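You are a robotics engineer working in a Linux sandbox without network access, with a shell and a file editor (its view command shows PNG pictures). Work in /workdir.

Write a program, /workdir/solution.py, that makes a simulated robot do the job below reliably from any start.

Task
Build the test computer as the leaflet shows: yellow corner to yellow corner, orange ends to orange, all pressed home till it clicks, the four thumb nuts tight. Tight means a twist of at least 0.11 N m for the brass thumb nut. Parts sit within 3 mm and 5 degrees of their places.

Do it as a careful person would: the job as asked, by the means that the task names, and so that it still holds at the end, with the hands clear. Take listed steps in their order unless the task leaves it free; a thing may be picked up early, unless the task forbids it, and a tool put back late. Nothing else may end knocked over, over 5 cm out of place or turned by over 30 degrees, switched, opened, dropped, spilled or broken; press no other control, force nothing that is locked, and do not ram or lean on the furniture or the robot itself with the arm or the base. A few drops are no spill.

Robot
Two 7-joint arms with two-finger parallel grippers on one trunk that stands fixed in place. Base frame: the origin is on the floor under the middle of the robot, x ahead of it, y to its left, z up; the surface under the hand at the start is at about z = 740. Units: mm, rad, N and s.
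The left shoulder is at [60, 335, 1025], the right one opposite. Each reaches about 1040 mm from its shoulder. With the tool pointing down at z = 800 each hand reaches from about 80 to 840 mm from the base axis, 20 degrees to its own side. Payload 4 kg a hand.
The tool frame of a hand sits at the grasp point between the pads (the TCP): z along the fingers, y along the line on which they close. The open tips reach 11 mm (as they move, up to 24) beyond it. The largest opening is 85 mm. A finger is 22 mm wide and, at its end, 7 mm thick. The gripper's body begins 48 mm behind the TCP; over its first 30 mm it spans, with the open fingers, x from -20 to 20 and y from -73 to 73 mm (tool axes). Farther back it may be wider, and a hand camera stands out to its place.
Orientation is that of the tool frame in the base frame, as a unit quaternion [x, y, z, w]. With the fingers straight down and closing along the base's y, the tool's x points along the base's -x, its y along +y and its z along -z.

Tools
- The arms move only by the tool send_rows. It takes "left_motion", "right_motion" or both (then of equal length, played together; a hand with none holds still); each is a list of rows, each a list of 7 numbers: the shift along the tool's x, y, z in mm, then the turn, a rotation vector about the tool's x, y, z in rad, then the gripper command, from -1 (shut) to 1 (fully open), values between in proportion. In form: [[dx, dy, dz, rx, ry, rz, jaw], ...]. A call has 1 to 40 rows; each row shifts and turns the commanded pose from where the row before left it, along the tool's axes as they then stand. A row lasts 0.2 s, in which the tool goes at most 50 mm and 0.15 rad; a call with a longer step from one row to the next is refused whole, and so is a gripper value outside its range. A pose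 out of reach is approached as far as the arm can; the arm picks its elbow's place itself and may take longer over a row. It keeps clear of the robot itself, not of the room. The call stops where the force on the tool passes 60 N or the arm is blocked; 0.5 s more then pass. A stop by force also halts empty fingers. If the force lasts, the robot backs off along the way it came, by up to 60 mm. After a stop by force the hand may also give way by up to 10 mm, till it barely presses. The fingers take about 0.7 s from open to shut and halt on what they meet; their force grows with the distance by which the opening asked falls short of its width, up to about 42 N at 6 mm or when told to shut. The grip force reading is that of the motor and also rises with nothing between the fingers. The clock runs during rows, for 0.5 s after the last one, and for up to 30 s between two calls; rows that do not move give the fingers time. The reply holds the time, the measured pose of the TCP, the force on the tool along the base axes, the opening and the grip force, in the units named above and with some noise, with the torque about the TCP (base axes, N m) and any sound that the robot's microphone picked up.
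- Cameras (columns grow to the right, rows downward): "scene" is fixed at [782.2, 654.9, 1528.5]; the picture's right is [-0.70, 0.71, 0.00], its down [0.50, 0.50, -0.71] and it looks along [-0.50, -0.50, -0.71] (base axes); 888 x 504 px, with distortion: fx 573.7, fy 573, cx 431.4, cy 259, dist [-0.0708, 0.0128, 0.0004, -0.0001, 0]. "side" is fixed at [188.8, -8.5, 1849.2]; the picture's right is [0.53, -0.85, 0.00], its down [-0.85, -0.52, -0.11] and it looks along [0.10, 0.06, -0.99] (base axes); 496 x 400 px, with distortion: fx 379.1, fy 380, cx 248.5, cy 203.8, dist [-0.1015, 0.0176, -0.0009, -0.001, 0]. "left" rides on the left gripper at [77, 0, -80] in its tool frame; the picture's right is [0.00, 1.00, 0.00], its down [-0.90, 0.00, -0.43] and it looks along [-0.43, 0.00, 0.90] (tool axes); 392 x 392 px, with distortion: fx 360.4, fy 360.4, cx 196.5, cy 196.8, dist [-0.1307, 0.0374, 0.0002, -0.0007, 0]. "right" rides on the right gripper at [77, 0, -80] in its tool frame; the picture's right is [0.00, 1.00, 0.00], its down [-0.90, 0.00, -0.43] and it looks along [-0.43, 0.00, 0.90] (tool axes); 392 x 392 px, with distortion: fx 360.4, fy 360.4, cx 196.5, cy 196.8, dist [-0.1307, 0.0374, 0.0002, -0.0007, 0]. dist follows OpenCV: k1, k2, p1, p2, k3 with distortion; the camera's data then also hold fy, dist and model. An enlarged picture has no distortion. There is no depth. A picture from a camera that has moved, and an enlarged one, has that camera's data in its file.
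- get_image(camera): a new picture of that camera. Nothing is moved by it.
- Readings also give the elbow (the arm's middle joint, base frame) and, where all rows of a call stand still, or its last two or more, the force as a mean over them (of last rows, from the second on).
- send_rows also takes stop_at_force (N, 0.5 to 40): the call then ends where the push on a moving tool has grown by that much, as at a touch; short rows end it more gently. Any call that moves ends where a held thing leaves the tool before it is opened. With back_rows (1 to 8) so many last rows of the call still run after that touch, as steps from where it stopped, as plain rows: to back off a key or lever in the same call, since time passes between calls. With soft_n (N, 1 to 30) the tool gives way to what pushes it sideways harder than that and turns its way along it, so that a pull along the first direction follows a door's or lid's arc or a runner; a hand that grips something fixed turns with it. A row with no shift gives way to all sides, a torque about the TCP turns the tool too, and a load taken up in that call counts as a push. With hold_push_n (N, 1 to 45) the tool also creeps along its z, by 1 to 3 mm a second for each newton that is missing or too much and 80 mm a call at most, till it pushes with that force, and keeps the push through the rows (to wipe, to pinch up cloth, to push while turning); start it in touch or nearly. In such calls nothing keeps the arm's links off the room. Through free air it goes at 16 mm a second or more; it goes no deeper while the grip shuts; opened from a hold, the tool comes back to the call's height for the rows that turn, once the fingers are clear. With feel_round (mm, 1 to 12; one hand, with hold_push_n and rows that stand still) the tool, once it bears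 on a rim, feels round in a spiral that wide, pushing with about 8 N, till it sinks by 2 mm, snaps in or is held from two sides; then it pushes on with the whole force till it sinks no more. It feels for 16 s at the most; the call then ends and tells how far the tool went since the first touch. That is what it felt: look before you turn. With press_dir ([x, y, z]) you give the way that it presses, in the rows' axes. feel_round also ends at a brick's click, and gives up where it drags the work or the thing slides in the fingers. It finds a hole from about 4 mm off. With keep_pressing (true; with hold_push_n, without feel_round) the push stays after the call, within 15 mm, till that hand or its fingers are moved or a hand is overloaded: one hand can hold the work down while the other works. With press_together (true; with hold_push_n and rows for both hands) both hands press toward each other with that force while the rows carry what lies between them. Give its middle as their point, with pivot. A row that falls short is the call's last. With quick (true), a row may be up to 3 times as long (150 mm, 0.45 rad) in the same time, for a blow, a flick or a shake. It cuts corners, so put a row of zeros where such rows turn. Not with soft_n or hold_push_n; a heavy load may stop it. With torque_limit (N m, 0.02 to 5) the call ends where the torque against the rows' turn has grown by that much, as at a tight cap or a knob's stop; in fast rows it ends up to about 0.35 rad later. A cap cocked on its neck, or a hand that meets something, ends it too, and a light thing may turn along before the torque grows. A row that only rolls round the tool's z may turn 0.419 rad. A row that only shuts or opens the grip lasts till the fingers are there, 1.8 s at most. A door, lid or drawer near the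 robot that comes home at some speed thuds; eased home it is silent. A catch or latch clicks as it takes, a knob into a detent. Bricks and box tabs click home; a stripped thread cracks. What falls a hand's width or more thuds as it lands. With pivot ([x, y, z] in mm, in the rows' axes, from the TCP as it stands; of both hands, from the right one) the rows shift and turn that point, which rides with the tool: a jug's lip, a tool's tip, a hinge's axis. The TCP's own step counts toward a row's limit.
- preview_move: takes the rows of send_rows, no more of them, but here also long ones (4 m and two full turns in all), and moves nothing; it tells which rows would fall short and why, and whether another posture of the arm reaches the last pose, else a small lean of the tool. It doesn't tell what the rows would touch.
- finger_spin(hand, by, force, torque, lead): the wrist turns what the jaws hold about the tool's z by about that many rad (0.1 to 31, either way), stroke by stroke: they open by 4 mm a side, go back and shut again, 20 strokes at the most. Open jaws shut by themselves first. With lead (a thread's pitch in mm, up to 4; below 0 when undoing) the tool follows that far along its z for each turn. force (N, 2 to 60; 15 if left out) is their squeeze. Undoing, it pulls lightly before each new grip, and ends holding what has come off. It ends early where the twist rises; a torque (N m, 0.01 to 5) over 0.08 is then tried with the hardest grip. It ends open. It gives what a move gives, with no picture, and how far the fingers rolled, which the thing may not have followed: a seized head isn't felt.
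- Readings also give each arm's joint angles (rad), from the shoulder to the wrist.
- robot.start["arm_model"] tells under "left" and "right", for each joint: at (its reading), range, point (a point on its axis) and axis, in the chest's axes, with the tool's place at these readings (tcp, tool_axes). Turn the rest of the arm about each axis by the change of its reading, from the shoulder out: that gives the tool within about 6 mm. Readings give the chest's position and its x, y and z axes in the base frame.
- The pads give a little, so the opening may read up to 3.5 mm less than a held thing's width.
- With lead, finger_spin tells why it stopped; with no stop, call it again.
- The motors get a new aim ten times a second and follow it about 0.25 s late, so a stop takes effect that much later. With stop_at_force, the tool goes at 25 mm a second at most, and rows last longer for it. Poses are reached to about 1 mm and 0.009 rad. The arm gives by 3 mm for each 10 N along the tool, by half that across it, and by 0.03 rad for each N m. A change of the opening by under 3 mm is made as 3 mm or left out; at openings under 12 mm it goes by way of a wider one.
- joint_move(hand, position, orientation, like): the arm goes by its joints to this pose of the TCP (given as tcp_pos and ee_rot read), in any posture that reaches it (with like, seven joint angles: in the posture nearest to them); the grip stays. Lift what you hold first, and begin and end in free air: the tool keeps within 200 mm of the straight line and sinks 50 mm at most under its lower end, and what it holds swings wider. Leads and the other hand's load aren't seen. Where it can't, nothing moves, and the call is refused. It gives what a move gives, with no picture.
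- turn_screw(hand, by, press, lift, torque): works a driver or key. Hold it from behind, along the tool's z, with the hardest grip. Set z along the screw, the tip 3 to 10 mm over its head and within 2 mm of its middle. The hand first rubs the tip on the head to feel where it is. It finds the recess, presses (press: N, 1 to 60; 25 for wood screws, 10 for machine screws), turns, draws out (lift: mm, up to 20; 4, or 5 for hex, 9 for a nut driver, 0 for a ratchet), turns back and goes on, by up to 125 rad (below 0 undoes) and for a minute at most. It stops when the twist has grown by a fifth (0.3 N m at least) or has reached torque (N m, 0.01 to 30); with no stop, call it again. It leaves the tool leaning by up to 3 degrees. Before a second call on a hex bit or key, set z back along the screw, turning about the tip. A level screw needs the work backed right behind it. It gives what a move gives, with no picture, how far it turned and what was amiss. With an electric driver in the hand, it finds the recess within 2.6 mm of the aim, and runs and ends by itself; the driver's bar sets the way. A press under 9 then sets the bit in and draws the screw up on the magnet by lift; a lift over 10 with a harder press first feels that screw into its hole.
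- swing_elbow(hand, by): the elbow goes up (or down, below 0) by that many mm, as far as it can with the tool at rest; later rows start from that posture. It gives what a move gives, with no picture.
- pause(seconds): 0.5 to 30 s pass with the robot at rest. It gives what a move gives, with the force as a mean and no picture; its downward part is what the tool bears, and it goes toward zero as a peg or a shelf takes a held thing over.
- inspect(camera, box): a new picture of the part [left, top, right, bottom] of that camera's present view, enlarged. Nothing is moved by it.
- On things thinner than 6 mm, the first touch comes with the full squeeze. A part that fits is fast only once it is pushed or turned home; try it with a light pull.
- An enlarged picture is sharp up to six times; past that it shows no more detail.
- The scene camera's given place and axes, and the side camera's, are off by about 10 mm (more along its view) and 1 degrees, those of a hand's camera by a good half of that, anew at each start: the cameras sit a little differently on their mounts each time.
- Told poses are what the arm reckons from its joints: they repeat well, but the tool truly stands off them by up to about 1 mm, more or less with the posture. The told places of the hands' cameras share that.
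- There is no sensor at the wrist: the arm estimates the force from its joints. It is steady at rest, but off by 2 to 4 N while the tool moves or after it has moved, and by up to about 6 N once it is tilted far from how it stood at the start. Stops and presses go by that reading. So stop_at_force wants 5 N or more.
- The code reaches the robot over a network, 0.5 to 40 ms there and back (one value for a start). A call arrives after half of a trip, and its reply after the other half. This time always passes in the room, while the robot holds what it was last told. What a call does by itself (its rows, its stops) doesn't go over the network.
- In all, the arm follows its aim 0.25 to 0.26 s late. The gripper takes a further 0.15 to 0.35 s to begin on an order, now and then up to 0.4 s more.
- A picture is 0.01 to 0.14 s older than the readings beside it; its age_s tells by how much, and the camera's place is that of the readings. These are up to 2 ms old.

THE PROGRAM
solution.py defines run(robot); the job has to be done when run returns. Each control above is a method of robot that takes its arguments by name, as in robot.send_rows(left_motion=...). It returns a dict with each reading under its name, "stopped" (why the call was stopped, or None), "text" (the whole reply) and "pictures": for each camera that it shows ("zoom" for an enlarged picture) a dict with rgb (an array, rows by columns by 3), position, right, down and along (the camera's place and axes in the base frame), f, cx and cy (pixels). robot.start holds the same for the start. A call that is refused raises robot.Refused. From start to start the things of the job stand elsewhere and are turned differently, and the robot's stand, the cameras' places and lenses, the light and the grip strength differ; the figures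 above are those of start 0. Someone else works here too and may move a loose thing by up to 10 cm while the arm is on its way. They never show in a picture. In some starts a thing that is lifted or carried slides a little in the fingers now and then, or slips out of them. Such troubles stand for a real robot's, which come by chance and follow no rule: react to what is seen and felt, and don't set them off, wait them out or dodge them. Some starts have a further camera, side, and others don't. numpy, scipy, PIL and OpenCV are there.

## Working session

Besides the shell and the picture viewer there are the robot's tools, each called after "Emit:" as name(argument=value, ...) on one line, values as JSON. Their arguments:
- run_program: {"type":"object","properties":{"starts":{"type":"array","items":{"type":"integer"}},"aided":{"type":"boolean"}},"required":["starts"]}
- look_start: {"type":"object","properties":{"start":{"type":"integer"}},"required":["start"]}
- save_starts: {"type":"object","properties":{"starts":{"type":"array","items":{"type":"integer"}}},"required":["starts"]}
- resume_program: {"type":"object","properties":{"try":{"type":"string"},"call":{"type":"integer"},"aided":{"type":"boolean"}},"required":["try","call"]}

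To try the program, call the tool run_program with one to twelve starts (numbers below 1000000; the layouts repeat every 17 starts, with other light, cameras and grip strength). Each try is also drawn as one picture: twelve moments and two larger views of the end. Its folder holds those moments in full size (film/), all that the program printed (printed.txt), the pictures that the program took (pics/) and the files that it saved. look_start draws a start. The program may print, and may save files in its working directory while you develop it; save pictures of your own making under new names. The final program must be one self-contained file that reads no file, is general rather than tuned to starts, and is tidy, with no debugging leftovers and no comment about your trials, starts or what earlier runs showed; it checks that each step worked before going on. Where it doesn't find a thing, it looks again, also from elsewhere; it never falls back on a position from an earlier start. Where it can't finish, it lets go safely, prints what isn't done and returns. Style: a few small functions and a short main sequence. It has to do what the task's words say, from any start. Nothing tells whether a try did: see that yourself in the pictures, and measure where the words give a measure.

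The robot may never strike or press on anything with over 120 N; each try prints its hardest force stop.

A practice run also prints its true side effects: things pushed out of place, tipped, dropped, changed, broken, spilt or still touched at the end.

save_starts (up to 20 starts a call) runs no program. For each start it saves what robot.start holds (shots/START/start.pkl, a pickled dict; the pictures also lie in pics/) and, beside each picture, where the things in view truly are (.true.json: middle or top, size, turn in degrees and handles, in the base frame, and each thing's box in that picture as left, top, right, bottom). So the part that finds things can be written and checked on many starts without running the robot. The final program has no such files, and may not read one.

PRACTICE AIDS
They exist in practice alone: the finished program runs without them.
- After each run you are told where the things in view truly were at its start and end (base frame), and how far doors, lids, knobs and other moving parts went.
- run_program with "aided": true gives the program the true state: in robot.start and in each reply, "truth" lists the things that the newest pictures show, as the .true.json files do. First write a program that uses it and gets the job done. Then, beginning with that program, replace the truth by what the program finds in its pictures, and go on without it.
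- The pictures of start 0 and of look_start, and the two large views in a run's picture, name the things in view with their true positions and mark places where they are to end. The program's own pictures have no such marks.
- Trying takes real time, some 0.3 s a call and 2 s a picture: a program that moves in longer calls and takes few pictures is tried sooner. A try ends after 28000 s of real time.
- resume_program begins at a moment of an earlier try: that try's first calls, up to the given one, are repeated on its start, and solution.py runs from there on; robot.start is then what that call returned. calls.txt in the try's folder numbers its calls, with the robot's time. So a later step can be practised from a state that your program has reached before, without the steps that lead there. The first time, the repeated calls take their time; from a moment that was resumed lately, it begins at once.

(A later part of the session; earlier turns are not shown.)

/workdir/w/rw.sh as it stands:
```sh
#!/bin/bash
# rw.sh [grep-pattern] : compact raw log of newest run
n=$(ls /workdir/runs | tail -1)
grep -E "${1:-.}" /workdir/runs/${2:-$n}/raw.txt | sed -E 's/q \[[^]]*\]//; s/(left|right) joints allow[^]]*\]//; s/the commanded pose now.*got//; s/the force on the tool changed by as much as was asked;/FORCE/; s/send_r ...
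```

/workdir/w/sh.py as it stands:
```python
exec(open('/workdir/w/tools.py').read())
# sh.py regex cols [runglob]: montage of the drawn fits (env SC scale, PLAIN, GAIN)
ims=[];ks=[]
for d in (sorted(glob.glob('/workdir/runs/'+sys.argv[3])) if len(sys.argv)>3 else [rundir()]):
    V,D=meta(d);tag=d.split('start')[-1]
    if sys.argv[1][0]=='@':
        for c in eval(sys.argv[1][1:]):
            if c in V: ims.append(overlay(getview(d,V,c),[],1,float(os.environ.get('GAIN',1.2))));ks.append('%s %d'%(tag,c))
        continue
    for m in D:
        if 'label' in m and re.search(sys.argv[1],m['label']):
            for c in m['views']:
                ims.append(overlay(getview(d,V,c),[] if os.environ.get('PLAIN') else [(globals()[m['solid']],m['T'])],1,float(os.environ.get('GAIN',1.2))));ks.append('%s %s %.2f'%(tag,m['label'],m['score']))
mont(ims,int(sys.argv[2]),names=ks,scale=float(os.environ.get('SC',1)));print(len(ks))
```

```bash
cd /workdir; cut -c1-230 runs/025_start27/log.txt | grep -v "recognise" | head -150
```

```text
[0 0 c0] resumed /workdir/runs/023_start27/state_196_229.40.pkl 229.4
[197 231 c1] CHECKPOINT before 0 mainboard call 197 MB 101
[197 231 c1]   plan mainboard [ 60.1 268.1 -11.5] tilt 0 ready slant 0 left cost 2.5 w 23 open 37/37 slant at goal 0
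[200 235 c1]   refit grasp BOARD moved [-0.3  1.1  0. ] [-0.2  0.5  0.1] score 0.55
[205 242 c1]   grasped mainboard width 24.8 of 23.4
[210 249 c1]   refit check_hold BOARD moved [ 0.1  0.1 -0. ] [0.2 0.2 0.1] score 0.6
[215 256 c1]     feel place 7 True short by [-0.  -0.5  7.2] F [-1.3 -0.8 -1.1]
[215 256 c1]   release mainboard [-0.4 -0.3  0.4] tilt 0 F [-1.3 -0.8 -1.1] w 24.8
[218 260 c1]   placed, clicked False
[224 268 c3] confirm mainboard [ 0.2 -0.5  0.  -0.2 -0.   0.1] 0.6
[225 270 c3] CHECKPOINT before 1 thumb nut call 225 MB 145
[225 270 c3]   plan thumb nut [-150.6  -12.4  -26.9] tilt 1 ready slant 1 right cost 4.6 w 16 open 30/30 slant at goal 0
[230 280 c3]   refit grasp NUT moved [ 0.4  0.2 -0. ] [-0.2  0.2 -0. ] score 0.5
[235 287 c3]   grasped thumb nut width 15.6 of 16.0
[240 293 c3]   refit check_hold NUT moved [-0.7 -0.1 -0. ] [-0.  -0.5 -0. ] score 0.46
[241 293 c3]   refit aim STUD moved [0.1 0.6 0. ] [ 0. -0.  0.] score 0.55
[244 297 c3]     feel place 7 True short by [-0.2  0.6  6.4] F [-0.4  0.5  0.2]
[244 297 c3]   release thumb nut [ 52.2 -95.4   4.4] tilt 0 F [-0.4  0.5  0.2] w 15.6
[247 301 c3]   placed, clicked False
[248 302 c3] CHECKPOINT before 2 thumb nut call 248 MB 153
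[248 302 c3]   plan thumb nut [-61.3 284.2 -26.1] tilt 1 ready slant 1 right cost 4.2 w 16 open 30/30 slant at goal 0
[250 305 c4]   refit grasp NUT moved [-0.5  0.2 -0. ] [ 0.2 -0.   0.1] score 0.6
[253 310 c4]   grasped thumb nut width 15.6 of 16.0
[258 316 c4]   refit check_hold NUT moved [ 0.4 -0.   0. ] [ 0.5 -0.1  0. ] score 0.58
[259 316 c4]   refit aim STUD moved [-0.3 -0.3  0. ] [ 0.  0. -0.] score 0.49
[262 320 c4]     feel place 7 True short by [0.4 0.2 8.1] F [-0.5  0.   1. ]
[262 320 c4]   release thumb nut [86.2 95.5  5.6] tilt 0 F [-0.5  0.   1. ] w 15.6
[265 324 c4]   placed, clicked False
[266 325 c4] CHECKPOINT before 3 thumb nut call 266 MB 154
[266 325 c5]   plan thumb nut [-61.  366.8 -27.1] tilt 1 ready slant 9 left cost 4.8 w 16 open 30/30 slant at goal 10
[270 335 c5]   refit grasp NUT moved [ 0.4  0.1 -0. ] [0.7 0.1 0.2] score 0.59
[275 343 c5]   grasped thumb nut width 15.6 of 16.0
[280 348 c6]   refit check_hold NUT moved [0.  0.1 0. ] [0.1 0.2 0. ] score 0.53
[281 348 c6]   refit aim STUD moved [-0.3  0.3 -0. ] [-0. -0.  0.] score 0.51
[286 354 c6]     feel place 7 True short by [ 0.3 -0.   6.9] F [ 0.1 -1.1  0.8]
[286 354 c6]   release thumb nut [-86.   95.6   4.3] tilt 0 F [ 0.1 -1.1  0.8] w 15.6
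[289 358 c6]   placed, clicked False
[290 359 c6] CHECKPOINT before 4 processor call 290 MB 156
[290 359 c6]   plan processor [ -57.7 -206.7  -13.5] tilt 0 ready slant 0 right cost 5.9 w 32 open 46/46 slant at goal 0
[295 371 c6]   refit grasp PROCESSOR moved [ 0.6 -0.5  0. ] [-0.1 -0.  -0.1] score 0.54
[300 379 c6]   grasped processor width 33.2 of 31.7
[306 385 c6]   refit check_hold PROCESSOR moved [-0.1 -0.1 -0. ] [-0.2  0.3  0.1] score 0.46
[307 385 c7]   refit aim BOARD moved [0.6 0.1 0.1] [ 0.   0.  -0.2] score 0.41
[312 391 c7]     feel place 7 True short by [ 0.2 -0.1  7.4] F [-0.5 -1.5  1.2]
[312 391 c7]   release processor [-21.1  -5.5   3.6] tilt 0 F [-0.5 -1.5  1.2] w 33.2
[315 395 c7]   placed, clicked False
[321 402 c7] confirm processor [-0.7  0.1  0.1  0.1 -0.2 -0.3] 0.72
[322 404 c7] CHECKPOINT before 5 socket frame call 322 MB 156
[322 404 c8]   plan socket frame [ -61.3 -288.8  -17.1] tilt 0 ready slant 0 right cost 6.8 w 57 open 71/71 slant at goal 0
[325 410 c8]   refit grasp FRAME moved [-0.6 -0.3  0. ] [0.1 0.2 0.1] score 0.6
[330 418 c8]   grasped socket frame width 56.8 of 56.8
[335 424 c8]   refit check_hold FRAME moved [-0.6  0.2 -0. ] [ 0.2 -0.3  0. ] score 0.63
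[336 424 c8]   refit aim BOARD moved [-0.1 -0.3  0. ] [ 0.  -0.  -0.2] score 0.51
[339 429 c8]     feel place 7 True short by [-0.1 -0.   8.4] F [-0.9 -1.1  0.6]
[340 446 c8]     feel_round [375.4, 34.1, 799.9] [6.7, -4.6, 8.5] right joints allow a turn about the tool's z of: [4.712, -3.316] the right tool went since the first touch: [-0.8, -0.3, -1.3]
[340 446 c8]   release socket frame [-22.4  -5.9   0.3] tilt 1 F [ 6.7 -4.6  8.5] w 56.8
[343 450 c8]   placed, clicked False
[349 461 c8]     heard snap
[349 461 c8]     feel press 30 True short by [ 1.8 -0.1 30.9] F [ 0.5 -1.2  4. ]
[351 463 c8] CHECKPOINT before 6 chipset heat sink call 351 MB 156
[351 463 c9]   plan chipset heat sink [ -93.3 -414.5  -26.7] tilt 0 ready slant 10 right cost 5.4 w 36 open 50/50 slant at goal 10
[354 469 c9]   refit grasp HEAT_SINK moved [-0.6 -4.4 -0. ] [-1.1  0.1 -0.1] score 0.68
[359 477 c9]   grasped chipset heat sink width 36.0 of 36.0
[364 484 c9]   refit check_hold HEAT_SINK moved [-0.1 -0.   0. ] [ 0.2 -0.8 -0. ] score 0.47
[365 484 c9]   refit aim BOARD moved [0.1 0.4 0. ] [ 0.  -0.  -0.2] score 0.61
[370 490 c9]     feel place 7 True short by [-0.2  0.1 11.8] F [-1.6  0.1  1.3]
[371 507 c9]     feel_round [445.9, 34.2, 811.6] [-3.8, 1.7, 6.3] right joints allow a turn about the tool's z of: [6.109, -1.222] the right tool went since the first touch: [-3.9, 2.0, -5.3]
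[371 507 c9]   release chipset heat sink [42.5 16.6 -0.3] tilt 2 F [-3.8  1.7  6.3] w 36.0
[374 511 c9]   placed, clicked False
[380 523 c10]     feel press 30 True short by [ 0.   0.1 30.8] F [-0.4  0.1  1.9]
[382 529 c10]     feel press 40 True short by [-0.3  0.1 40.9] F [-1.1 -1.1  2.2]
[383 531 c10]   TROUBLE press the chipset heat sink did not click
[395 544 c14]   plan chipset heat sink [38.4 17.8  1.8] tilt 0 ready slant 0 left cost 4.7 w 26 open 40/40 slant at goal 0
[400 558 c14]   refit grasp HEAT_SINK moved [-0.3 -0.3 -0. ] [ 0.2 -0.5  0.1] score 0.62
[404 564 c14]   grasped chipset heat sink width 26.0 of 26.0
[409 568 c15]   refit check_hold HEAT_SINK moved [ 0.1 -0.1  0. ] [ 0.7  0.5 -0.3] score 0.54
[410 568 c15]   refit aim BOARD moved [-0.6 -0.1  0. ] [ 0.  -0.  -0.2] score 0.65
[415 574 c15]     feel place 7 True short by [ 0.3  0.5 10.1] F [-1.3  0.4 -1.3]
[416 586 c15]     heard snap
[416 586 c15]     feel_round [443.8, 33.2, 817.0] [0.1, -0.3, -0.7] left joints allow a turn about the tool's z of: [6.283, -1.745] the left tool went since the first touch: [-1.3, 0.8, -1.2] heard: snap stopped in row 2 (left han
[416 586 c15]   release chipset heat sink [46.5 15.8  1.5] tilt 1 F [ 0.1 -0.3 -0.7] w 26.0
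[419 590 c15]   placed, clicked True
[420 590 c15] CHECKPOINT before 7 wireless module call 420 MB 192
[420 590 c23]   plan wireless module [ -26.2 -432.2  -27. ] tilt 90 DETOUR slant 23 left cost 9.8 w 33 open 47/47 slant at goal 40
[423 604 c23]   refit grasp WIRELESS moved [-0.9 -0.5  0. ] [-0.2  0.2 -0.6] score 0.47
[428 612 c23]   grasped wireless module width 33.6 of 33.4
[433 625 c23]     feel set_down 7 False short by [0.4 0.1 2. ] F [-0.2 -0.2  4.1]
[433 625 c23]   release wireless module [137.1 260.1  -9.8] tilt 90 F [-0.2 -0.2  4.1] w 33.6
[471 674 c31]   TROUBLE travel the other arm is in the way
[471 674 c31]   TROUBLE travel the other arm is in the way
[489 699 c38]   plan wireless module [137.3 260.1 -12.3] tilt 90 ready slant 60 right cost 9.9 w 8 open 22/22 slant at goal 30
[491 708 c38]   TROUBLE travel the other arm is in the way
[509 726 c48]   TROUBLE plan no way was found to get hold of the wireless module
[509 726 c48]   survey locate got 0 of 1
[546 789 c56]   survey locate got 0 of 1
[558 802 c65]   TROUBLE plan no way was found to get hold of the wireless module
[610 879 c83]   TROUBLE plan no way was found to get hold of the wireless module
[662 951 c96]   TROUBLE plan no way was found to get hold of the wireless module
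[746 1074 c118]   plan wireless module [137.6 260.2 -11.8] tilt 89 ready slant 59 right cost 9.6 w 8 open 22/22 slant at goal 30
[752 1093 c118]   refit grasp WIRELESS moved [ 1.1 -0.2  0. ] [0.1 0.3 0.2] score 0.5
[757 1100 c118]   grasped wireless module width 8.8 of 8.3
[762 1108 c118]   refit check_hold WIRELESS moved [-1.3 -0.1  0. ] [-0.6 -0.7  0.3] score 0.42
[763 1108 c118]   refit aim BOARD moved [-0.5 -0.3  0.6] [ 0.  -0.1 -0.1] score 0.48
[766 1112 c118]     feel place 7 True short by [-0.   0.4 12.2] F [-1.2 -0.4  3.1]
[767 1117 c118]     heard snap
[767 1117 c118]     feel_round [438.8, -35.3, 816.5] [-1.8, -0.1, 3.1] right joints allow a turn about the tool's z of: [4.538, -2.967] the right tool went since the first touch: [0.3, 0.2, -5.5] heard: snap stopped in row 2 (righ
[767 1117 c118]   release wireless module [ 39.7 -64.    1.1] tilt 3 F [-1.8 -0.1  3.1] w 9.2
[770 1121 c118]   placed, clicked True
[771 1122 c118] CHECKPOINT before 8 security module call 771 MB 227
[771 1122 c118]   plan security module [-127.8 -261.8  -23.2] tilt 0 ready slant 0 left cost 3.2 w 6 open 20/20 slant at goal 0
[777 1135 c119]   refit grasp SECURITY moved [ 0.1 -0.4  0. ] [-0.   0.   0.3] score 0.54
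[782 1143 c119]   grasped security module width 6.0 of 5.6
[787 1148 c119]   refit check_hold SECURITY moved [-0.6 -0.3 -0. ] [-0.1  0.1 -0.1] score 0.43
[788 1148 c119]   refit aim BOARD moved [-0.9  1.5  0. ] [ 0. -0. -0.] score 0.64
[792 1153 c119]     feel place 7 True short by [ 0.2 -0.5 12.7] F [-1.2  0.8  0.8]
[793 1159 c119]     heard snap
[793 1159 c119]     feel_round [444.3, -7.1, 813.6] [-1.0, 2.1, 3.1] left joints allow a turn about the tool's z of: [2.967, -4.712] the left tool went since the first touch: [-0.3, 0.5, -5.6] heard: snap stopped in row 2 (left ha
[793 1159 c119]   release security module [ 46.7 -24.4   0.5] tilt 1 F [-1.   2.1  3.1] w 6.0
[796 1163 c119]   placed, clicked True
[797 1164 c119] CHECKPOINT before 9 beeper module call 797 MB 227
[797 1164 c124]   plan beeper module [-122.  -156.2  -21.5] tilt 90 DETOUR slant 4 left cost 4.6 w 12 open 26/26 slant at goal 4
[800 1173 c125]   refit grasp BEEPER moved [-0.4 -0.4 -0. ] [-0.5 -0.  -0.5] score 0.55
[805 1180 c125]   grasped beeper module width 12.0 of 11.8
[810 1192 c125]     feel set_down 7 False short by [ 0.2  0.  -0.2] F [0. 0. 1.]
[810 1192 c125]   release beeper module [-47.2 269.1 -19.9] tilt 90 F [0. 0. 1.] w 12.0
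[826 1211 c144]   TROUBLE plan no way was found to get hold of the beeper module
[829 1233 c145]   survey examine got 0 of 3
[841 1245 c151]   plan beeper module [-47.8 269.3 -21.6] tilt 90 ready slant 60 right cost 12.5 w 12 open 26/26 slant at goal 30
[847 1264 c151]   refit grasp BEEPER moved [0.5 0.7 0. ] [-0.5 -0.2  0.4] score 0.54
[852 1271 c151]   grasped beeper module width 12.0 of 11.8
[859 1284 c151]   refit check_hold BEEPER moved [-0.7  0.7 -0. ] [-0.2 -0.3  0.1] score 0.2
[867 1294 c152]   side check 3 views 0.29 [ 1.   0.8 -1.3] [-0.1 -2.   0.5]
[868 1294 c152]   refit aim BOARD moved [0.3 0.1 0.3] [ 0.  -0.  -0.1] score 0.45
[874 1304 c152]     feel place 7 True short by [ 0.  -0.1 13.7] F [-1.2  0.1  0. ]
[875 1321 c152]     feel_round [479.4, 71.3, 816.1] [-4.6, 4.5, 6.8] right joints allow a turn about the tool's z of: [1.745, -6.283] the right tool went since the first touch: [0.7, 3.3, -3.6]
[876 1322 c152]   TROUBLE place the beeper module stays 3.1 mm off its seat
[879 1324 c152]   refit check_hold BEEPER moved [-1.2 -0.5 -0. ] [ 0.3  0.4 -0.1] score 0.2
[886 1331 c153]   side check 3 views 0.4 [ 1.5 -0.5 -2.7] [ 0.8 25.5  0.9]
[889 1339 c153]     STOPPED send_rows stopped in row 7 (right hand): the force on the tool passed its limit at 60 N (the readings are from after the stop); the commanded pose is now the measured one
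[890 1340 c153]   TROUBLE cross the right arm was stopped: stopped in row 7 (right hand): the force on the tool passed its limit at 60 N (the readings are from after the stop); the commanded pose is now the measured one
[895 1360 c153]     feel set_down 7 False short by [ 0.2 -0.5  0.3] F [-2.3  0.7  0. ]
[895 1360 c153]   release beeper module [-47.5 268.9 -20.2] tilt 90 F [-2.3  0.7  0. ] w 11.6
[921 1399 c165]   plan beeper module [-49.4 269.  -21.4] tilt 90 ready slant 61 right cost 16.4 w 12 open 26/26 slant at goal 30
[926 1413 c165]   refit grasp BEEPER moved [1.1 0.7 0. ] [-0.5 -0.2  0.6] score 0.53
[931 1421 c165]   grasped beeper module width 11.6 of 11.8
[937 1432 c165]   refit check_hold BEEPER moved [ 1.4 -0.1  0. ] [-0.2 -0.1  0. ] score 0.2
[944 1439 c166]   TROUBLE check_hold the beeper module cannot be made out in the fingers
[944 1439 c166]   side check 3 views 0.23 [0. 0. 0.] [0. 0. 0.]
[948 1445 c166]   refit check_hold BEEPER moved [ 1.4 -0.  -0. ] [-0.1  0.1  0. ] score 0.2
[955 1452 c166]   TROUBLE check_hold the beeper module cannot be made out in the fingers
```

View /workdir/runs/025_start27/film.png

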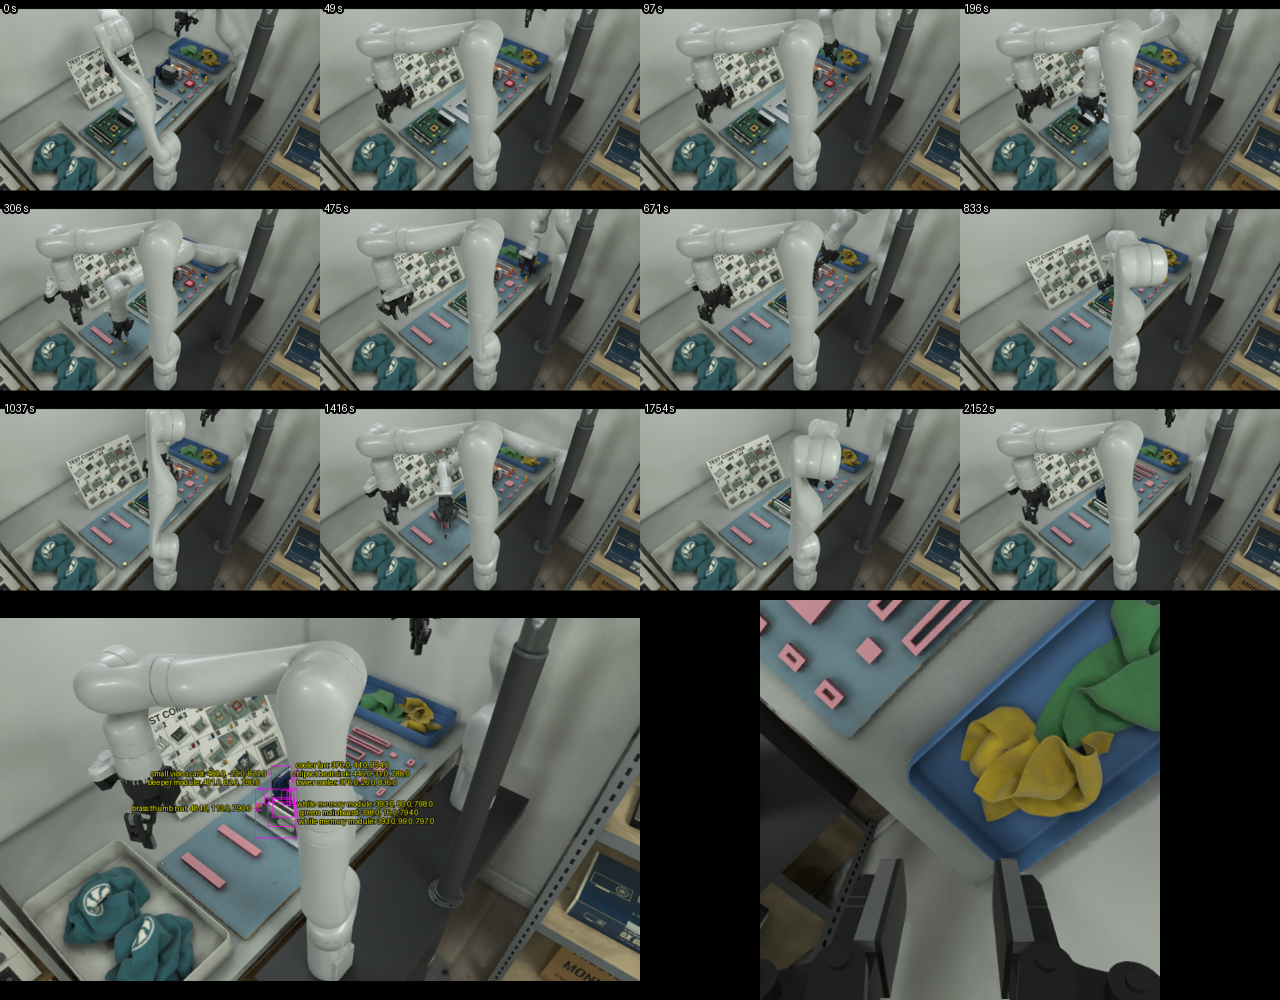

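```bash
cd /workdir; cut -c1-200 runs/025_start27/log.txt | grep -v "recognise" | tail -n +151 | sed -E 's/(left|right) joints allow[^]]*\]//; s/stopped in row.*//' ; echo; grep recognise runs/025_start27/log.txt | grep -E "wireless|beeper|memory|heat" | cut -c1-150
```

```text
[955 1452 c166]   side check 3 views 0.23 [0. 0. 0.] [0. 0. 0.]
[959 1458 c166]   refit check_hold BEEPER moved [ 1.3 -0.1 -0. ] [-0.1  0.3  0. ] score 0.2
[966 1464 c167]   TROUBLE check_hold the beeper module cannot be made out in the fingers
[966 1464 c167]   side check 3 views 0.23 [0. 0. 0.] [0. 0. 0.]
[971 1480 c167]     feel set_down 7 False short by [-0.3 -0.2 -0.4] F [-3.1  3.1  0. ]
[971 1480 c167]   release beeper module [-49.6 268.8 -20.7] tilt 91 F [-3.1  3.1  0. ] w 11.6
[997 1519 c179]   plan beeper module [-50.7 268.5 -20.8] tilt 92 ready slant 62 left cost 16.0 w 12 open 26/26 slant at goal 30
[1002 1533 c180]   refit grasp BEEPER moved [ 0.1  0.1 -0. ] [-0.1 -0.1  0.7] score 0.39
[1007 1541 c180]   grasped beeper module width 12.0 of 11.8
[1013 1552 c180]   refit check_hold BEEPER moved [0.5 0.2 0. ] [ 0.3 -0.3  0. ] score 0.29
[1014 1552 c180]   refit aim BOARD moved [0.4 0.6 0. ] [ 0.1 -0.  -0.1] score 0.75
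[1019 1558 c180]     feel place 7 True short by [-0.3 -0.6 13.3] F [-1.2  2.1  0.7]
[1020 1564 c180]     heard snap
[1020 1564 c180]     feel_round [469.2, 69.4, 810.9] [-2.8, 2.6, 2.9]  the left tool went since the first touch: [-0.6, -1.3, -6.7] heard
[1020 1564 c180]   release beeper module [83.3 66.2  0.4] tilt 3 F [-2.8  2.6  2.9] w 12.0
[1023 1567 c180]   placed, clicked True
[1024 1568 c180] CHECKPOINT before 10 boot stick call 1024 MB 270
[1024 1568 c181]   plan boot stick [-127.8 -372.1  -23.2] tilt 0 ready slant 10 left cost 2.8 w 8 open 22/22 slant at goal 10
[1025 1570 c181]   TROUBLE travel no free way for the left arm
[1025 1570 c181]   TROUBLE travel the other arm is in the way
[1025 1570 c181]   TROUBLE travel the other arm is in the way
[1041 1590 c184]   plan boot stick [-127.7 -371.9  -22.5] tilt 0 ready slant 10 left cost 2.9 w 8 open 22/22 slant at goal 10
[1045 1601 c184]   refit grasp BOOT_STICK moved [ 0.1  0.1 -0. ] [-0.4  0.1 -0.9] score 0.59
[1050 1609 c184]   grasped boot stick width 8.0 of 7.5
[1055 1615 c184]   refit check_hold BOOT_STICK moved [ 0.1  0.3 -0. ] [ 0.3 -0.7 -0.1] score 0.45
[1056 1615 c184]   refit aim BOARD moved [-0.8  0.3  0. ] [0. 0. 0.] score 0.8
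[1061 1621 c184]     feel place 7 True short by [ 0.  -0.7 15.6] F [-2.   0.9  0.5]
[1062 1624 c184]     heard snap
[1062 1624 c184]     feel_round [313.8, 40.0, 828.9] [-1.1, 3.2, 0.7]  the left tool went since the first touch: [-0.3, 0.6, -6.4] heard:
[1062 1624 c184]   release boot stick [-85.   19.8   1.3] tilt 0 F [-1.1  3.2  0.7] w 8.0
[1065 1628 c184]   placed, clicked True
[1066 1629 c184] CHECKPOINT before 11 memory module call 1066 MB 270
[1066 1629 c185]   plan memory module [  46.  -352.3  -27.1] tilt 3 ready slant 3 right cost 4.2 w 6 open 20/20 slant at goal 0
[1070 1637 c185]   refit grasp MEMORY moved [-0.6 -0.5  0. ] [0.1 0.5 0.1] score 0.87
[1075 1644 c185]   grasped memory module width 6.4 of 6.0
[1080 1651 c185]   refit check_hold MEMORY moved [ 0.4 -0.  -0. ] [0.  0.4 0.3] score 0.7
[1081 1651 c185]   refit aim BOARD moved [-1.   0.8  0. ] [ 0.1  0.  -0.2] score 0.62
[1086 1657 c185]     feel place 7 True short by [ 0.6  0.  12.3] F [-0.5  0.   0.8]
[1087 1674 c185]     feel_round [392.8, 81.8, 833.6] [4.0, -6.1, 10.3]  the right tool went since the first touch: [-0.5, 0.6, -2.7] sto
[1087 1674 c185]   release memory module [-5.1 63.9  4.1] tilt 1 F [ 4.  -6.1 10.3] w 6.4
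[1090 1678 c185]   placed, clicked False
[1096 1690 c185]     heard snap
[1096 1690 c185]     feel press 30 True short by [ 0.7  4.9 31.3] F [-1.7 -1.2  3.3]
[1098 1692 c185] CHECKPOINT before 12 memory module call 1098 MB 270
[1098 1692 c186]   plan memory module [  45.4 -400.1  -27.1] tilt 3 ready slant 3 right cost 6.0 w 6 open 20/15 slant at goal 0
[1101 1697 c186]   refit grasp MEMORY moved [-0.5 -0.6  0. ] [ 0.   0.5 -0. ] score 0.86
[1105 1704 c186]   grasped memory module width 6.0 of 6.0
[1110 1712 c186]   refit check_hold MEMORY moved [ 0.8  0.3 -0. ] [0.1 0.2 0.2] score 0.73
[1111 1712 c186]   refit aim BOARD moved [-0.8  0.5  0. ] [ 0.   0.  -0.1] score 0.45
[1116 1717 c186]   TROUBLE send the memory module has left the fingers
[1130 1738 c201]   plan memory module [-5.8 82.3 47.7] tilt 179 DETOUR slant 9 right cost 8.3 w 6 open 15/20 slant at goal 9
[1136 1764 c201]   refit grasp MEMORY moved [0.9 0.4 0. ] [ 2.2 -0.  -0.3] score 0.52
[1140 1769 c201]     feel grasp 9 True short by [-4.9  0.5 26. ] F [ 0.3 -0.3  1.2]
[1144 1774 c201]     feel grasp 9 True short by [-3.9  0.4 26.2] F [-0.9 -1.8  1.8]
[1148 1778 c201]     feel grasp 9 True short by [-3.4 -0.1 26.2] F [-0.8 -1.1  0.2]
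[1150 1780 c201]   TROUBLE grasp the fingers missed the memory module
[1163 1797 c218]   plan memory module [-5.  66.1 38.8] tilt 171 DETOUR slant 9 right cost 10.7 w 6 open 15/20 slant at goal 9
[1170 1827 c218]   refit grasp MEMORY moved [-3.1 -5.8  0. ] [0.1 0.1 0.1] score 0.49
[1174 1832 c218]     feel grasp 9 True short by [-1.2  3.7 27.4] F [ 0.3 -0.5  1.6]
[1178 1836 c218]     feel grasp 9 True short by [-1.4  3.5 26.7] F [-0.5 -1.2  2.6]
[1182 1841 c218]     feel grasp 9 True short by [-1.5  3.9 27.2] F [-1.8 -1.6  3. ]
[1184 1843 c218]   TROUBLE grasp the fingers missed the memory module
[1200 1864 c227]   plan memory module [-6.1 83.   7.9] tilt 5 ready slant 5 left cost 6.4 w 6 open 20/15 slant at goal 0
[1204 1876 c227]   refit grasp MEMORY moved [-0.4 -0.6  0. ] [-0.4 -0.1  0.3] score 0.72
[1209 1884 c227]   grasped memory module width 6.0 of 6.0
[1214 1888 c227]   refit check_hold MEMORY moved [-0.1  0.  -0. ] [ 0.  -0.2 -0.1] score 0.79
[1215 1888 c227]   refit aim BOARD moved [ 0.2 -0.2  0. ] [ 0.  -0.   0.1] score 0.59
[1220 1894 c227]     feel place 7 True short by [ 0.1  0.5 13.1] F [-0.4  0.9  0.6]
[1221 1911 c227]     feel_round [393.7, 100.9, 835.8] [-2.4, 0.5, 8.9]  the left tool went since the first touch: [0.3, 1.7, -3.4] stops 
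[1221 1911 c227]   release memory module [-4.  83.3  3.7] tilt 1 F [-2.4  0.5  8.9] w 6.4
[1224 1915 c227]   placed, clicked False
[1230 1926 c227]     heard snap
[1230 1926 c227]     feel press 30 True short by [ 0.8 -0.6 30.7] F [-2.4  1.4  1.9]
[1232 1928 c227] CHECKPOINT before 13 tower cooler call 1232 MB 270
[1232 1928 c228]   plan tower cooler [  55.5 -226.5  -25.1] tilt 0 ready slant 0 left cost 2.5 w 40 open 54/54 slant at goal 0
[1235 1932 c228]   refit grasp COOLER moved [-0.3 -0.4  0. ] [-0.1  0.2  0.2] score 0.57
[1240 1940 c228]   grasped tower cooler width 40.0 of 40.2
[1245 1947 c228]   refit check_hold COOLER moved [0.1 0.1 0. ] [-0.  -0.2 -0.1] score 0.47
[1246 1947 c228]   refit aim BOARD moved [-0.3  0.5  0. ] [-0.   0.  -0.1] score 0.5
[1251 1953 c228]     feel place 7 True short by [-0.   0.1  8.5] F [-2.4  1.5 -1.9]
[1252 1970 c228]     feel_round [375.9, 11.6, 878.6] [1.3, 2.1, 1.6]  the left tool went since the first touch: [-0.3, -0.7, 0.0] stops s
[1252 1970 c228]   release tower cooler [-21.5  -5.9   3.6] tilt 1 F [1.3 2.1 1.6] w 40.0
[1255 1974 c228]   placed, clicked False
[1261 1984 c228]     heard snap
[1261 1984 c228]     feel press 30 True short by [-0.1  0.2 32. ] F [-2.3  1.4  1.4]
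[1263 1986 c228] CHECKPOINT before 14 cooler fan call 1263 MB 270
[1263 1986 c229]   plan cooler fan [  56.2 -295.1  -27.2] tilt 0 ready slant 0 right cost 5.7 w 80 open 85/85 slant at goal 0
[1267 1994 c229]   refit grasp FAN moved [-0.3  0.1  0. ] [-0.5  0.3 -0.2] score 0.5
[1272 2002 c229]   grasped cooler fan width 80.0 of 79.6
[1277 2010 c229]   refit check_hold FAN moved [-0.8 -0.1 -0. ] [-0.5  0.1  0.1] score 0.36
[1278 2010 c229]   refit aim BOARD moved [0. 0. 0.] [0. 0. 0.] score 0.0
[1281 2020 c229]     feel place 7 True short by [0.6 0.7 9.2] F [-2.3  0.5  1.9]
[1282 2037 c229]     feel_round [376.4, 48.7, 880.9] [0.6, 2.8, 8.9]  the right tool went since the first touch: [0.0, 0.7, -0.1] stops 
[1282 2037 c229]   release cooler fan [-21.2  28.1  35.7] tilt 1 F [0.6 2.8 8.9] w 80.0
[1285 2041 c229]   placed, clicked False
[1291 2053 c229]     heard snap
[1291 2053 c229]     feel press 30 True short by [-0.5  0.1 32.9] F [-1.7 -1.5  1.5]
[1293 2056 c229] CHECKPOINT before 15 video card call 1293 MB 270
[1293 2056 c229]   plan video card [ 149.8 -274.3  -27.4] tilt 2 ready slant 2 right cost 2.9 w 17 open 31/31 slant at goal 0
[1297 2061 c230]   refit grasp CARD moved [-0.3 -0.1  0. ] [ 0.2  0.5 -0. ] score 0.56
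[1302 2069 c230]   grasped video card width 18.0 of 17.1
[1307 2075 c230]   refit check_hold CARD moved [ 0.6  0.3 -0. ] [-0.3  0.7  0.2] score 0.51
[1308 2075 c230]   refit aim BOARD moved [0.4 1.2 0. ] [ 0.  -0.   0.1] score 0.37
[1313 2081 c230]     feel place 7 True short by [ 0.2  0.  17. ] F [-1.1 -0.3  0.4]
[1314 2086 c230]     heard snap
[1314 2086 c230]     feel_round [479.8, -14.8, 848.2] [-1.8, 0.0, -1.5]  the right tool went since the first touch: [0.9, -3.5, -8.4] he
[1314 2086 c230]   release video card [ 72.3 -14.6   4.2] tilt 2 F [-1.8  0.  -1.5] w 17.6
[1317 2090 c230]   placed, clicked True
[1318 2091 c230] CHECKPOINT before 16 thumb nut call 1318 MB 270
[1318 2091 c232]   plan thumb nut [-151.1  373.1  -27. ] tilt 1 ready slant 10 right cost 4.9 w 16 open 30/30 slant at goal 10
[1319 2094 c232]   TROUBLE travel the other arm is in the way
[1332 2110 c235]   plan thumb nut [-151.   373.1  -27.3] tilt 1 ready slant 10 right cost 4.9 w 16 open 30/30 slant at goal 10
[1337 2124 c235]   refit grasp NUT moved [ 0.7 -0.5 -0. ] [0.1 0.7 0. ] score 0.68
[1342 2131 c235]   grasped thumb nut width 16.0 of 16.0
[1347 2138 c235]   refit check_hold NUT moved [-0.4  0.1  0. ] [-0.2  0.1 -0. ] score 0.55
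[1348 2138 c235]   refit aim STUD moved [ 0.1 -0.7 -0. ] [-0. -0.  0.] score 0.48
[1351 2143 c235]     feel place 7 True short by [ 0.2 -0.5  7.3] F [-0.6 -0.6  1.2]
[1351 2143 c235]   release thumb nut [  81.8 -117.7   84.7] tilt 0 F [-0.6 -0.6  1.2] w 16.0
[1354 2147 c235]   placed, clicked False
[1356 2152 c235] END MB 270

[395 544 c14]   recognise chipset heat sink blue 1215 [38. 17.] 3 views 0.78 [38.4 17.8  1.8] tilt 0 mid [436.8  35.  788.6]
[454 648 c31]   recognise wireless module gold 73 [-51.  31.] 3 views 0.22 [-56.3  27.1  -3.9] tilt 69 mid [326.5  44.1 780. ]
[489 699 c37]   recognise wireless module gold 49 [127. 271.] 3 views 0.45 [137.3 260.1 -12.3] tilt 90 mid [518.8 277.3 765.6]
[509 726 c44]   recognise wireless module gold 117 [-53.  31.] 3 views 0.4 [-29.1  12.    8.8] tilt 145 mid [369.1  19.7 772.9]
[521 748 c55]   recognise wireless module gold 175 [-56.  30.] 3 views 0.24 [-54.6  24.8   0.1] tilt 61 mid [329.1  42.7 786. ]
[558 802 c62]   recognise wireless module gold 199 [-56.  28.] 3 views 0.46 [-60.9  23.6   1.1] tilt 125 mid [351.1  40.8 769.3]
[570 824 c73]   recognise wireless module gold 182 [-55.  29.] 3 views 0.31 [-37.6  20.8  23.4] tilt 49 mid [367.   27.1 812.1]
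[610 879 c79]   recognise wireless module gold 117 [-59.  26.] 3 views 0.66 [-53.4  24.6   0.5] tilt 122 mid [354.9  31.9 769.4]
[622 900 c86]   recognise wireless module gold 132 [-54.  31.] 3 views 0.19 [-55.9  24.3  -3.3] tilt 72 mid [326.6  41.8 779.8]
[662 951 c93]   recognise wireless module gold 155 [-58.  28.] 3 views 0.42 [-51.6  26.3  -1.5] tilt 155 mid [348.6  50.5 761.3]
[674 972 c103]   recognise wireless module gold 177 [-55.  28.] 3 views 0.25 [-54.5  26.4   0.4] tilt 59 mid [329.4  43.6 786.8]
[714 1028 c111]   recognise wireless module gold 119 [-59.  26.] 3 views 0.3 [-51.8  26.7   0.9] tilt 58 mid [346.4  58.1 787.6]
[746 1074 c117]   recognise wireless module gold 34 [128. 283.] 3 views 0.46 [137.6 260.2 -11.8] tilt 89 mid [519.  277.5 766.3]
[826 1211 c130]   recognise beeper module black 566 [-22.  53.] 3 views 0.45 [-12.1  61.7   7.4] tilt 161 mid [386.2  75.1 774.2]
[841 1245 c150]   recognise beeper module black 138 [-38. 263.] 3 views 0.54 [-47.8 269.3 -21.6] tilt 90 mid [357.7 277.4 756.3]
[912 1384 c159]   recognise beeper module black 644 [-28.  52.] 3 views 0.21 [-30.8  78.3  34.8] tilt 136 mid [374.2  90.9 804.2]
[921 1399 c164]   recognise beeper module black 103 [-39. 256.] 3 views 0.56 [-49.4 269.  -21.4] tilt 90 mid [356.1 277.  756.4]
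[988 1504 c174]   recognise beeper module black 625 [-31.  52.] 3 views 0.23 [-37.8  80.4  36.8] tilt 116 mid [370.5  94.7 809.4]
[997 1519 c179]   recognise beeper module black 96 [-41. 255.] 3 views 0.55 [-50.7 268.5 -20.8] tilt 92 mid [354.6 276.4 756.7]
[1130 1738 c199]   recognise memory module orange 162 [-78.  82.] 3 views 0.43 [-5.8 82.3 47.7] tilt 179 mid [392.2  99.9 808.1]
[1163 1797 c213]   recognise memory module orange 127 [-76.  85.] 3 views 0.43 [-5.  66.1 38.8] tilt 171 mid [393.2  80.5 799.3]
[1200 1864 c226]   recognise memory module orange 239 [-64.  79.] 3 views 0.8 [-6.1 83.   7.9] tilt 5 mid [392.8 101.7 803.2]
```

```bash
cd /workdir; W=420 w/rw.sh '^\[(111[2-7]|108[4-7]|33[89]|340|87[3-6]|88[7-9]|1025|46[0-9]|47[01]) ' | cut -c1-400; SC=0.8 python3 w/sh.py '(354|364|400|409)_.*HEAT|(847|859|867|937|944|1013)_.*BEEPER' 6
```

```text
[338 426.5] r 2  [376.2, 34.4, 807.4] F [-0.8, -0.7, -0.3] M [0.19, -0.25, 0.01] w 56.8 41.6  
[339 428.9] r 12 {'stop_at_force': 7} [376.0, 34.3, 801.5] F [-0.9, -1.1, 0.6] M [0.12, -0.2, -0.05] w 56.8 41.3   stopped in row 10 (right hand): FORCE 
[340 446.1] r 2 {'hold_push_n': 30, 'feel_round': 2.5, 'press_dir': [np.float64(0.001414420082764581), np.float64(-0.004243260248293743), np.float64(0.9999899970291175)]} [375.4, 34.1, 799.9] F [6.7, -4.6, 8.5] M [0.08, -0.15, -0.04] w 56.8 41.3   the right tool went since the first touch: [-0.8, -0.3, -1.3]
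[460 664.9] r 9  [531.8, -314.4, 1027.8] F [-0.4, -0.9, 0.1] M [0.04, -0.27, -0.15] w 85.2 0.1  
[461 665.6] r 1  [531.9, -314.3, 1027.8] F [-0.3, -0.9, 0.4] M [0.06, -0.24, -0.12] w 85.2 0.0  
[463 667.7] r 7  [290.7, -315.2, 1027.2] F [0.0, -0.9, 0.6] M [0.2, -0.01, 0.06] w 85.2 0.0  
[464 668.4] r 1  [291.0, -315.3, 1027.2] F [-0.1, -0.7, 0.4] M [0.17, -0.06, 0.08] w 85.2 0.1  
[466 670.7] r 7  [292.5, -92.1, 1028.6] F [-0.1, 0.2, 0.3] M [0.04, -0.02, -0.06] w 85.2 0.1  
[467 671.4] r 1  [292.6, -92.4, 1028.7] F [-0.1, 0.3, 0.3] M [0.03, -0.03, -0.07] w 85.2 0.0  
[469 673.4] r 7  [290.4, 129.6, 1027.2] F [-1.1, -1.2, 0.2] M [0.14, -0.16, -0.12] w 85.2 0.1  
[470 674.1] r 1  [290.6, 129.1, 1027.3] F [-1.1, -1.0, 0.1] M [0.1, -0.16, -0.12] w 85.2 0.0  
[873 1301.8] r 2  [478.5, 67.9, 821.8] F [-0.5, 0.1, -0.7] M [0.02, -0.14, -0.13] w 12.0 41.8  
[874 1303.8] r 14 {'stop_at_force': 7} [478.7, 68.0, 819.7] F [-1.2, 0.1, 0.0] M [-0.06, 0.0, -0.19] w 12.0 41.5   stopped in row 7 (right hand): FORCE 
[875 1320.9] r 2 {'hold_push_n': 30, 'feel_round': 2.5, 'press_dir': [np.float64(0.47219226837226896), np.float64(0.006339990757097708), np.float64(0.8814727824536907)]} [479.4, 71.3, 816.1] F [-4.6, 4.5, 6.8] M [0.26, 0.05, -0.03] w 11.6 41.9   the right tool went since the first touch: [0.7, 3.3, -3.6]
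[876 1322.2] r 4  [481.4, 62.9, 831.6] F [0.2, -0.8, -1.7] M [0.23, -0.09, -0.1] w 11.6 42.1  
[887 1334.5] l 12  [368.3, 458.4, 1095.7] F [-0.5, 0.9, -1.6] M [-0.16, -0.17, -0.16] w 85.2 0.1  
[888 1336.2] swing_elbow r 0 {'hand': 'right', 'by': 300} [478.8, 67.7, 906.7] F [-0.6, -0.7, -0.6] M [0.14, -0.11, -0.08] w 11.6 42.0  right hand out of reach, approached as far as the arm can: row 1
[889 1338.7] r 7  [477.4, 66.8, 835.2] F [1.8, -1.6, -2.3] M [0.12, 0.18, 0.02] w 11.6 41.8   stops so far: 1, the hardest at 60 N stopped in row 7 (right hand): the force on the tool passed its limit at 60 N (the readings are from after the stop); the commanded pose is now the measured one
[1025 1570.2] l 1  [450.7, 49.3, 853.3] F [-1.1, 2.1, -1.1] M [-0.19, -0.34, -0.47] w 21.2 0.1   stops so far: 1, the hardest at 60 N
[1084 1654.0] r 2  [393.4, 81.8, 839.9] F [-0.7, -1.7, 0.4] M [0.26, -0.2, 0.04] w 6.0 40.3   stops so far: 1, the hardest at 60 N
[1085 1655.0] r 2  [392.6, 81.2, 839.8] F [-1.3, -1.1, 0.0] M [0.2, -0.34, -0.11] w 6.0 40.9   stops so far: 1, the hardest at 60 N
[1086 1657.1] r 14 {'stop_at_force': 7} [393.4, 81.2, 836.3] F [-0.5, 0.0, 0.8] M [-0.1, -0.23, -0.06] w 6.0 41.4   stops so far: 1, the hardest at 60 N stopped in row 8 (right hand): FORCE 
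[1087 1674.2] r 2 {'hold_push_n': 30, 'feel_round': 2.5, 'press_dir': [np.float64(0.007999864002311962), np.float64(-0.0019999660005779905), np.float64(0.9999660005779905)]} [392.8, 81.8, 833.6] F [4.0, -6.1, 10.3] M [-0.31, -0.16, 0.35] w 6.4 40.6   the right tool went since the first touch: [-0.5, 0.6, -2.7] stops so far: 1, the hardest at 60 N
[1112 1712.5] r 2  [392.2, 100.0, 852.8] F [0.0, 0.4, -0.1] M [-0.08, -0.12, -0.12] w 6.0 40.0   stops so far: 1, the hardest at 60 N
[1113 1713.5] r 2  [391.8, 100.1, 842.9] F [-0.6, -0.9, 3.7] M [-0.07, -0.01, -0.07] w 6.4 40.2   stops so far: 1, the hardest at 60 N
[1114 1714.4] r 2  [391.9, 100.2, 842.8] F [-1.7, -1.9, 6.5] M [-0.13, 0.0, -0.06] w 6.4 40.1   stops so far: 1, the hardest at 60 N
[1115 1715.3] r 2  [391.9, 100.2, 842.6] F [-1.3, -2.4, 8.4] M [-0.07, 0.1, -0.03] w 6.0 39.5   stops so far: 1, the hardest at 60 N
[1116 1716.8] r 14 {'stop_at_force': 7} [392.5, 101.0, 844.4] F [-0.6, -0.3, 3.1] M [-0.08, -0.2, 0.0] w 0.0 33.5   stops so far: 1, the hardest at 60 N stopped in row 5 (right hand): FORCE 
[1117 1718.6] r 6  [396.8, 99.3, 1027.1] F [-0.3, -1.5, 0.6] M [0.01, -0.09, 0.04] w 0.0 34.1   stops so far: 1, the hardest at 60 N
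14
```

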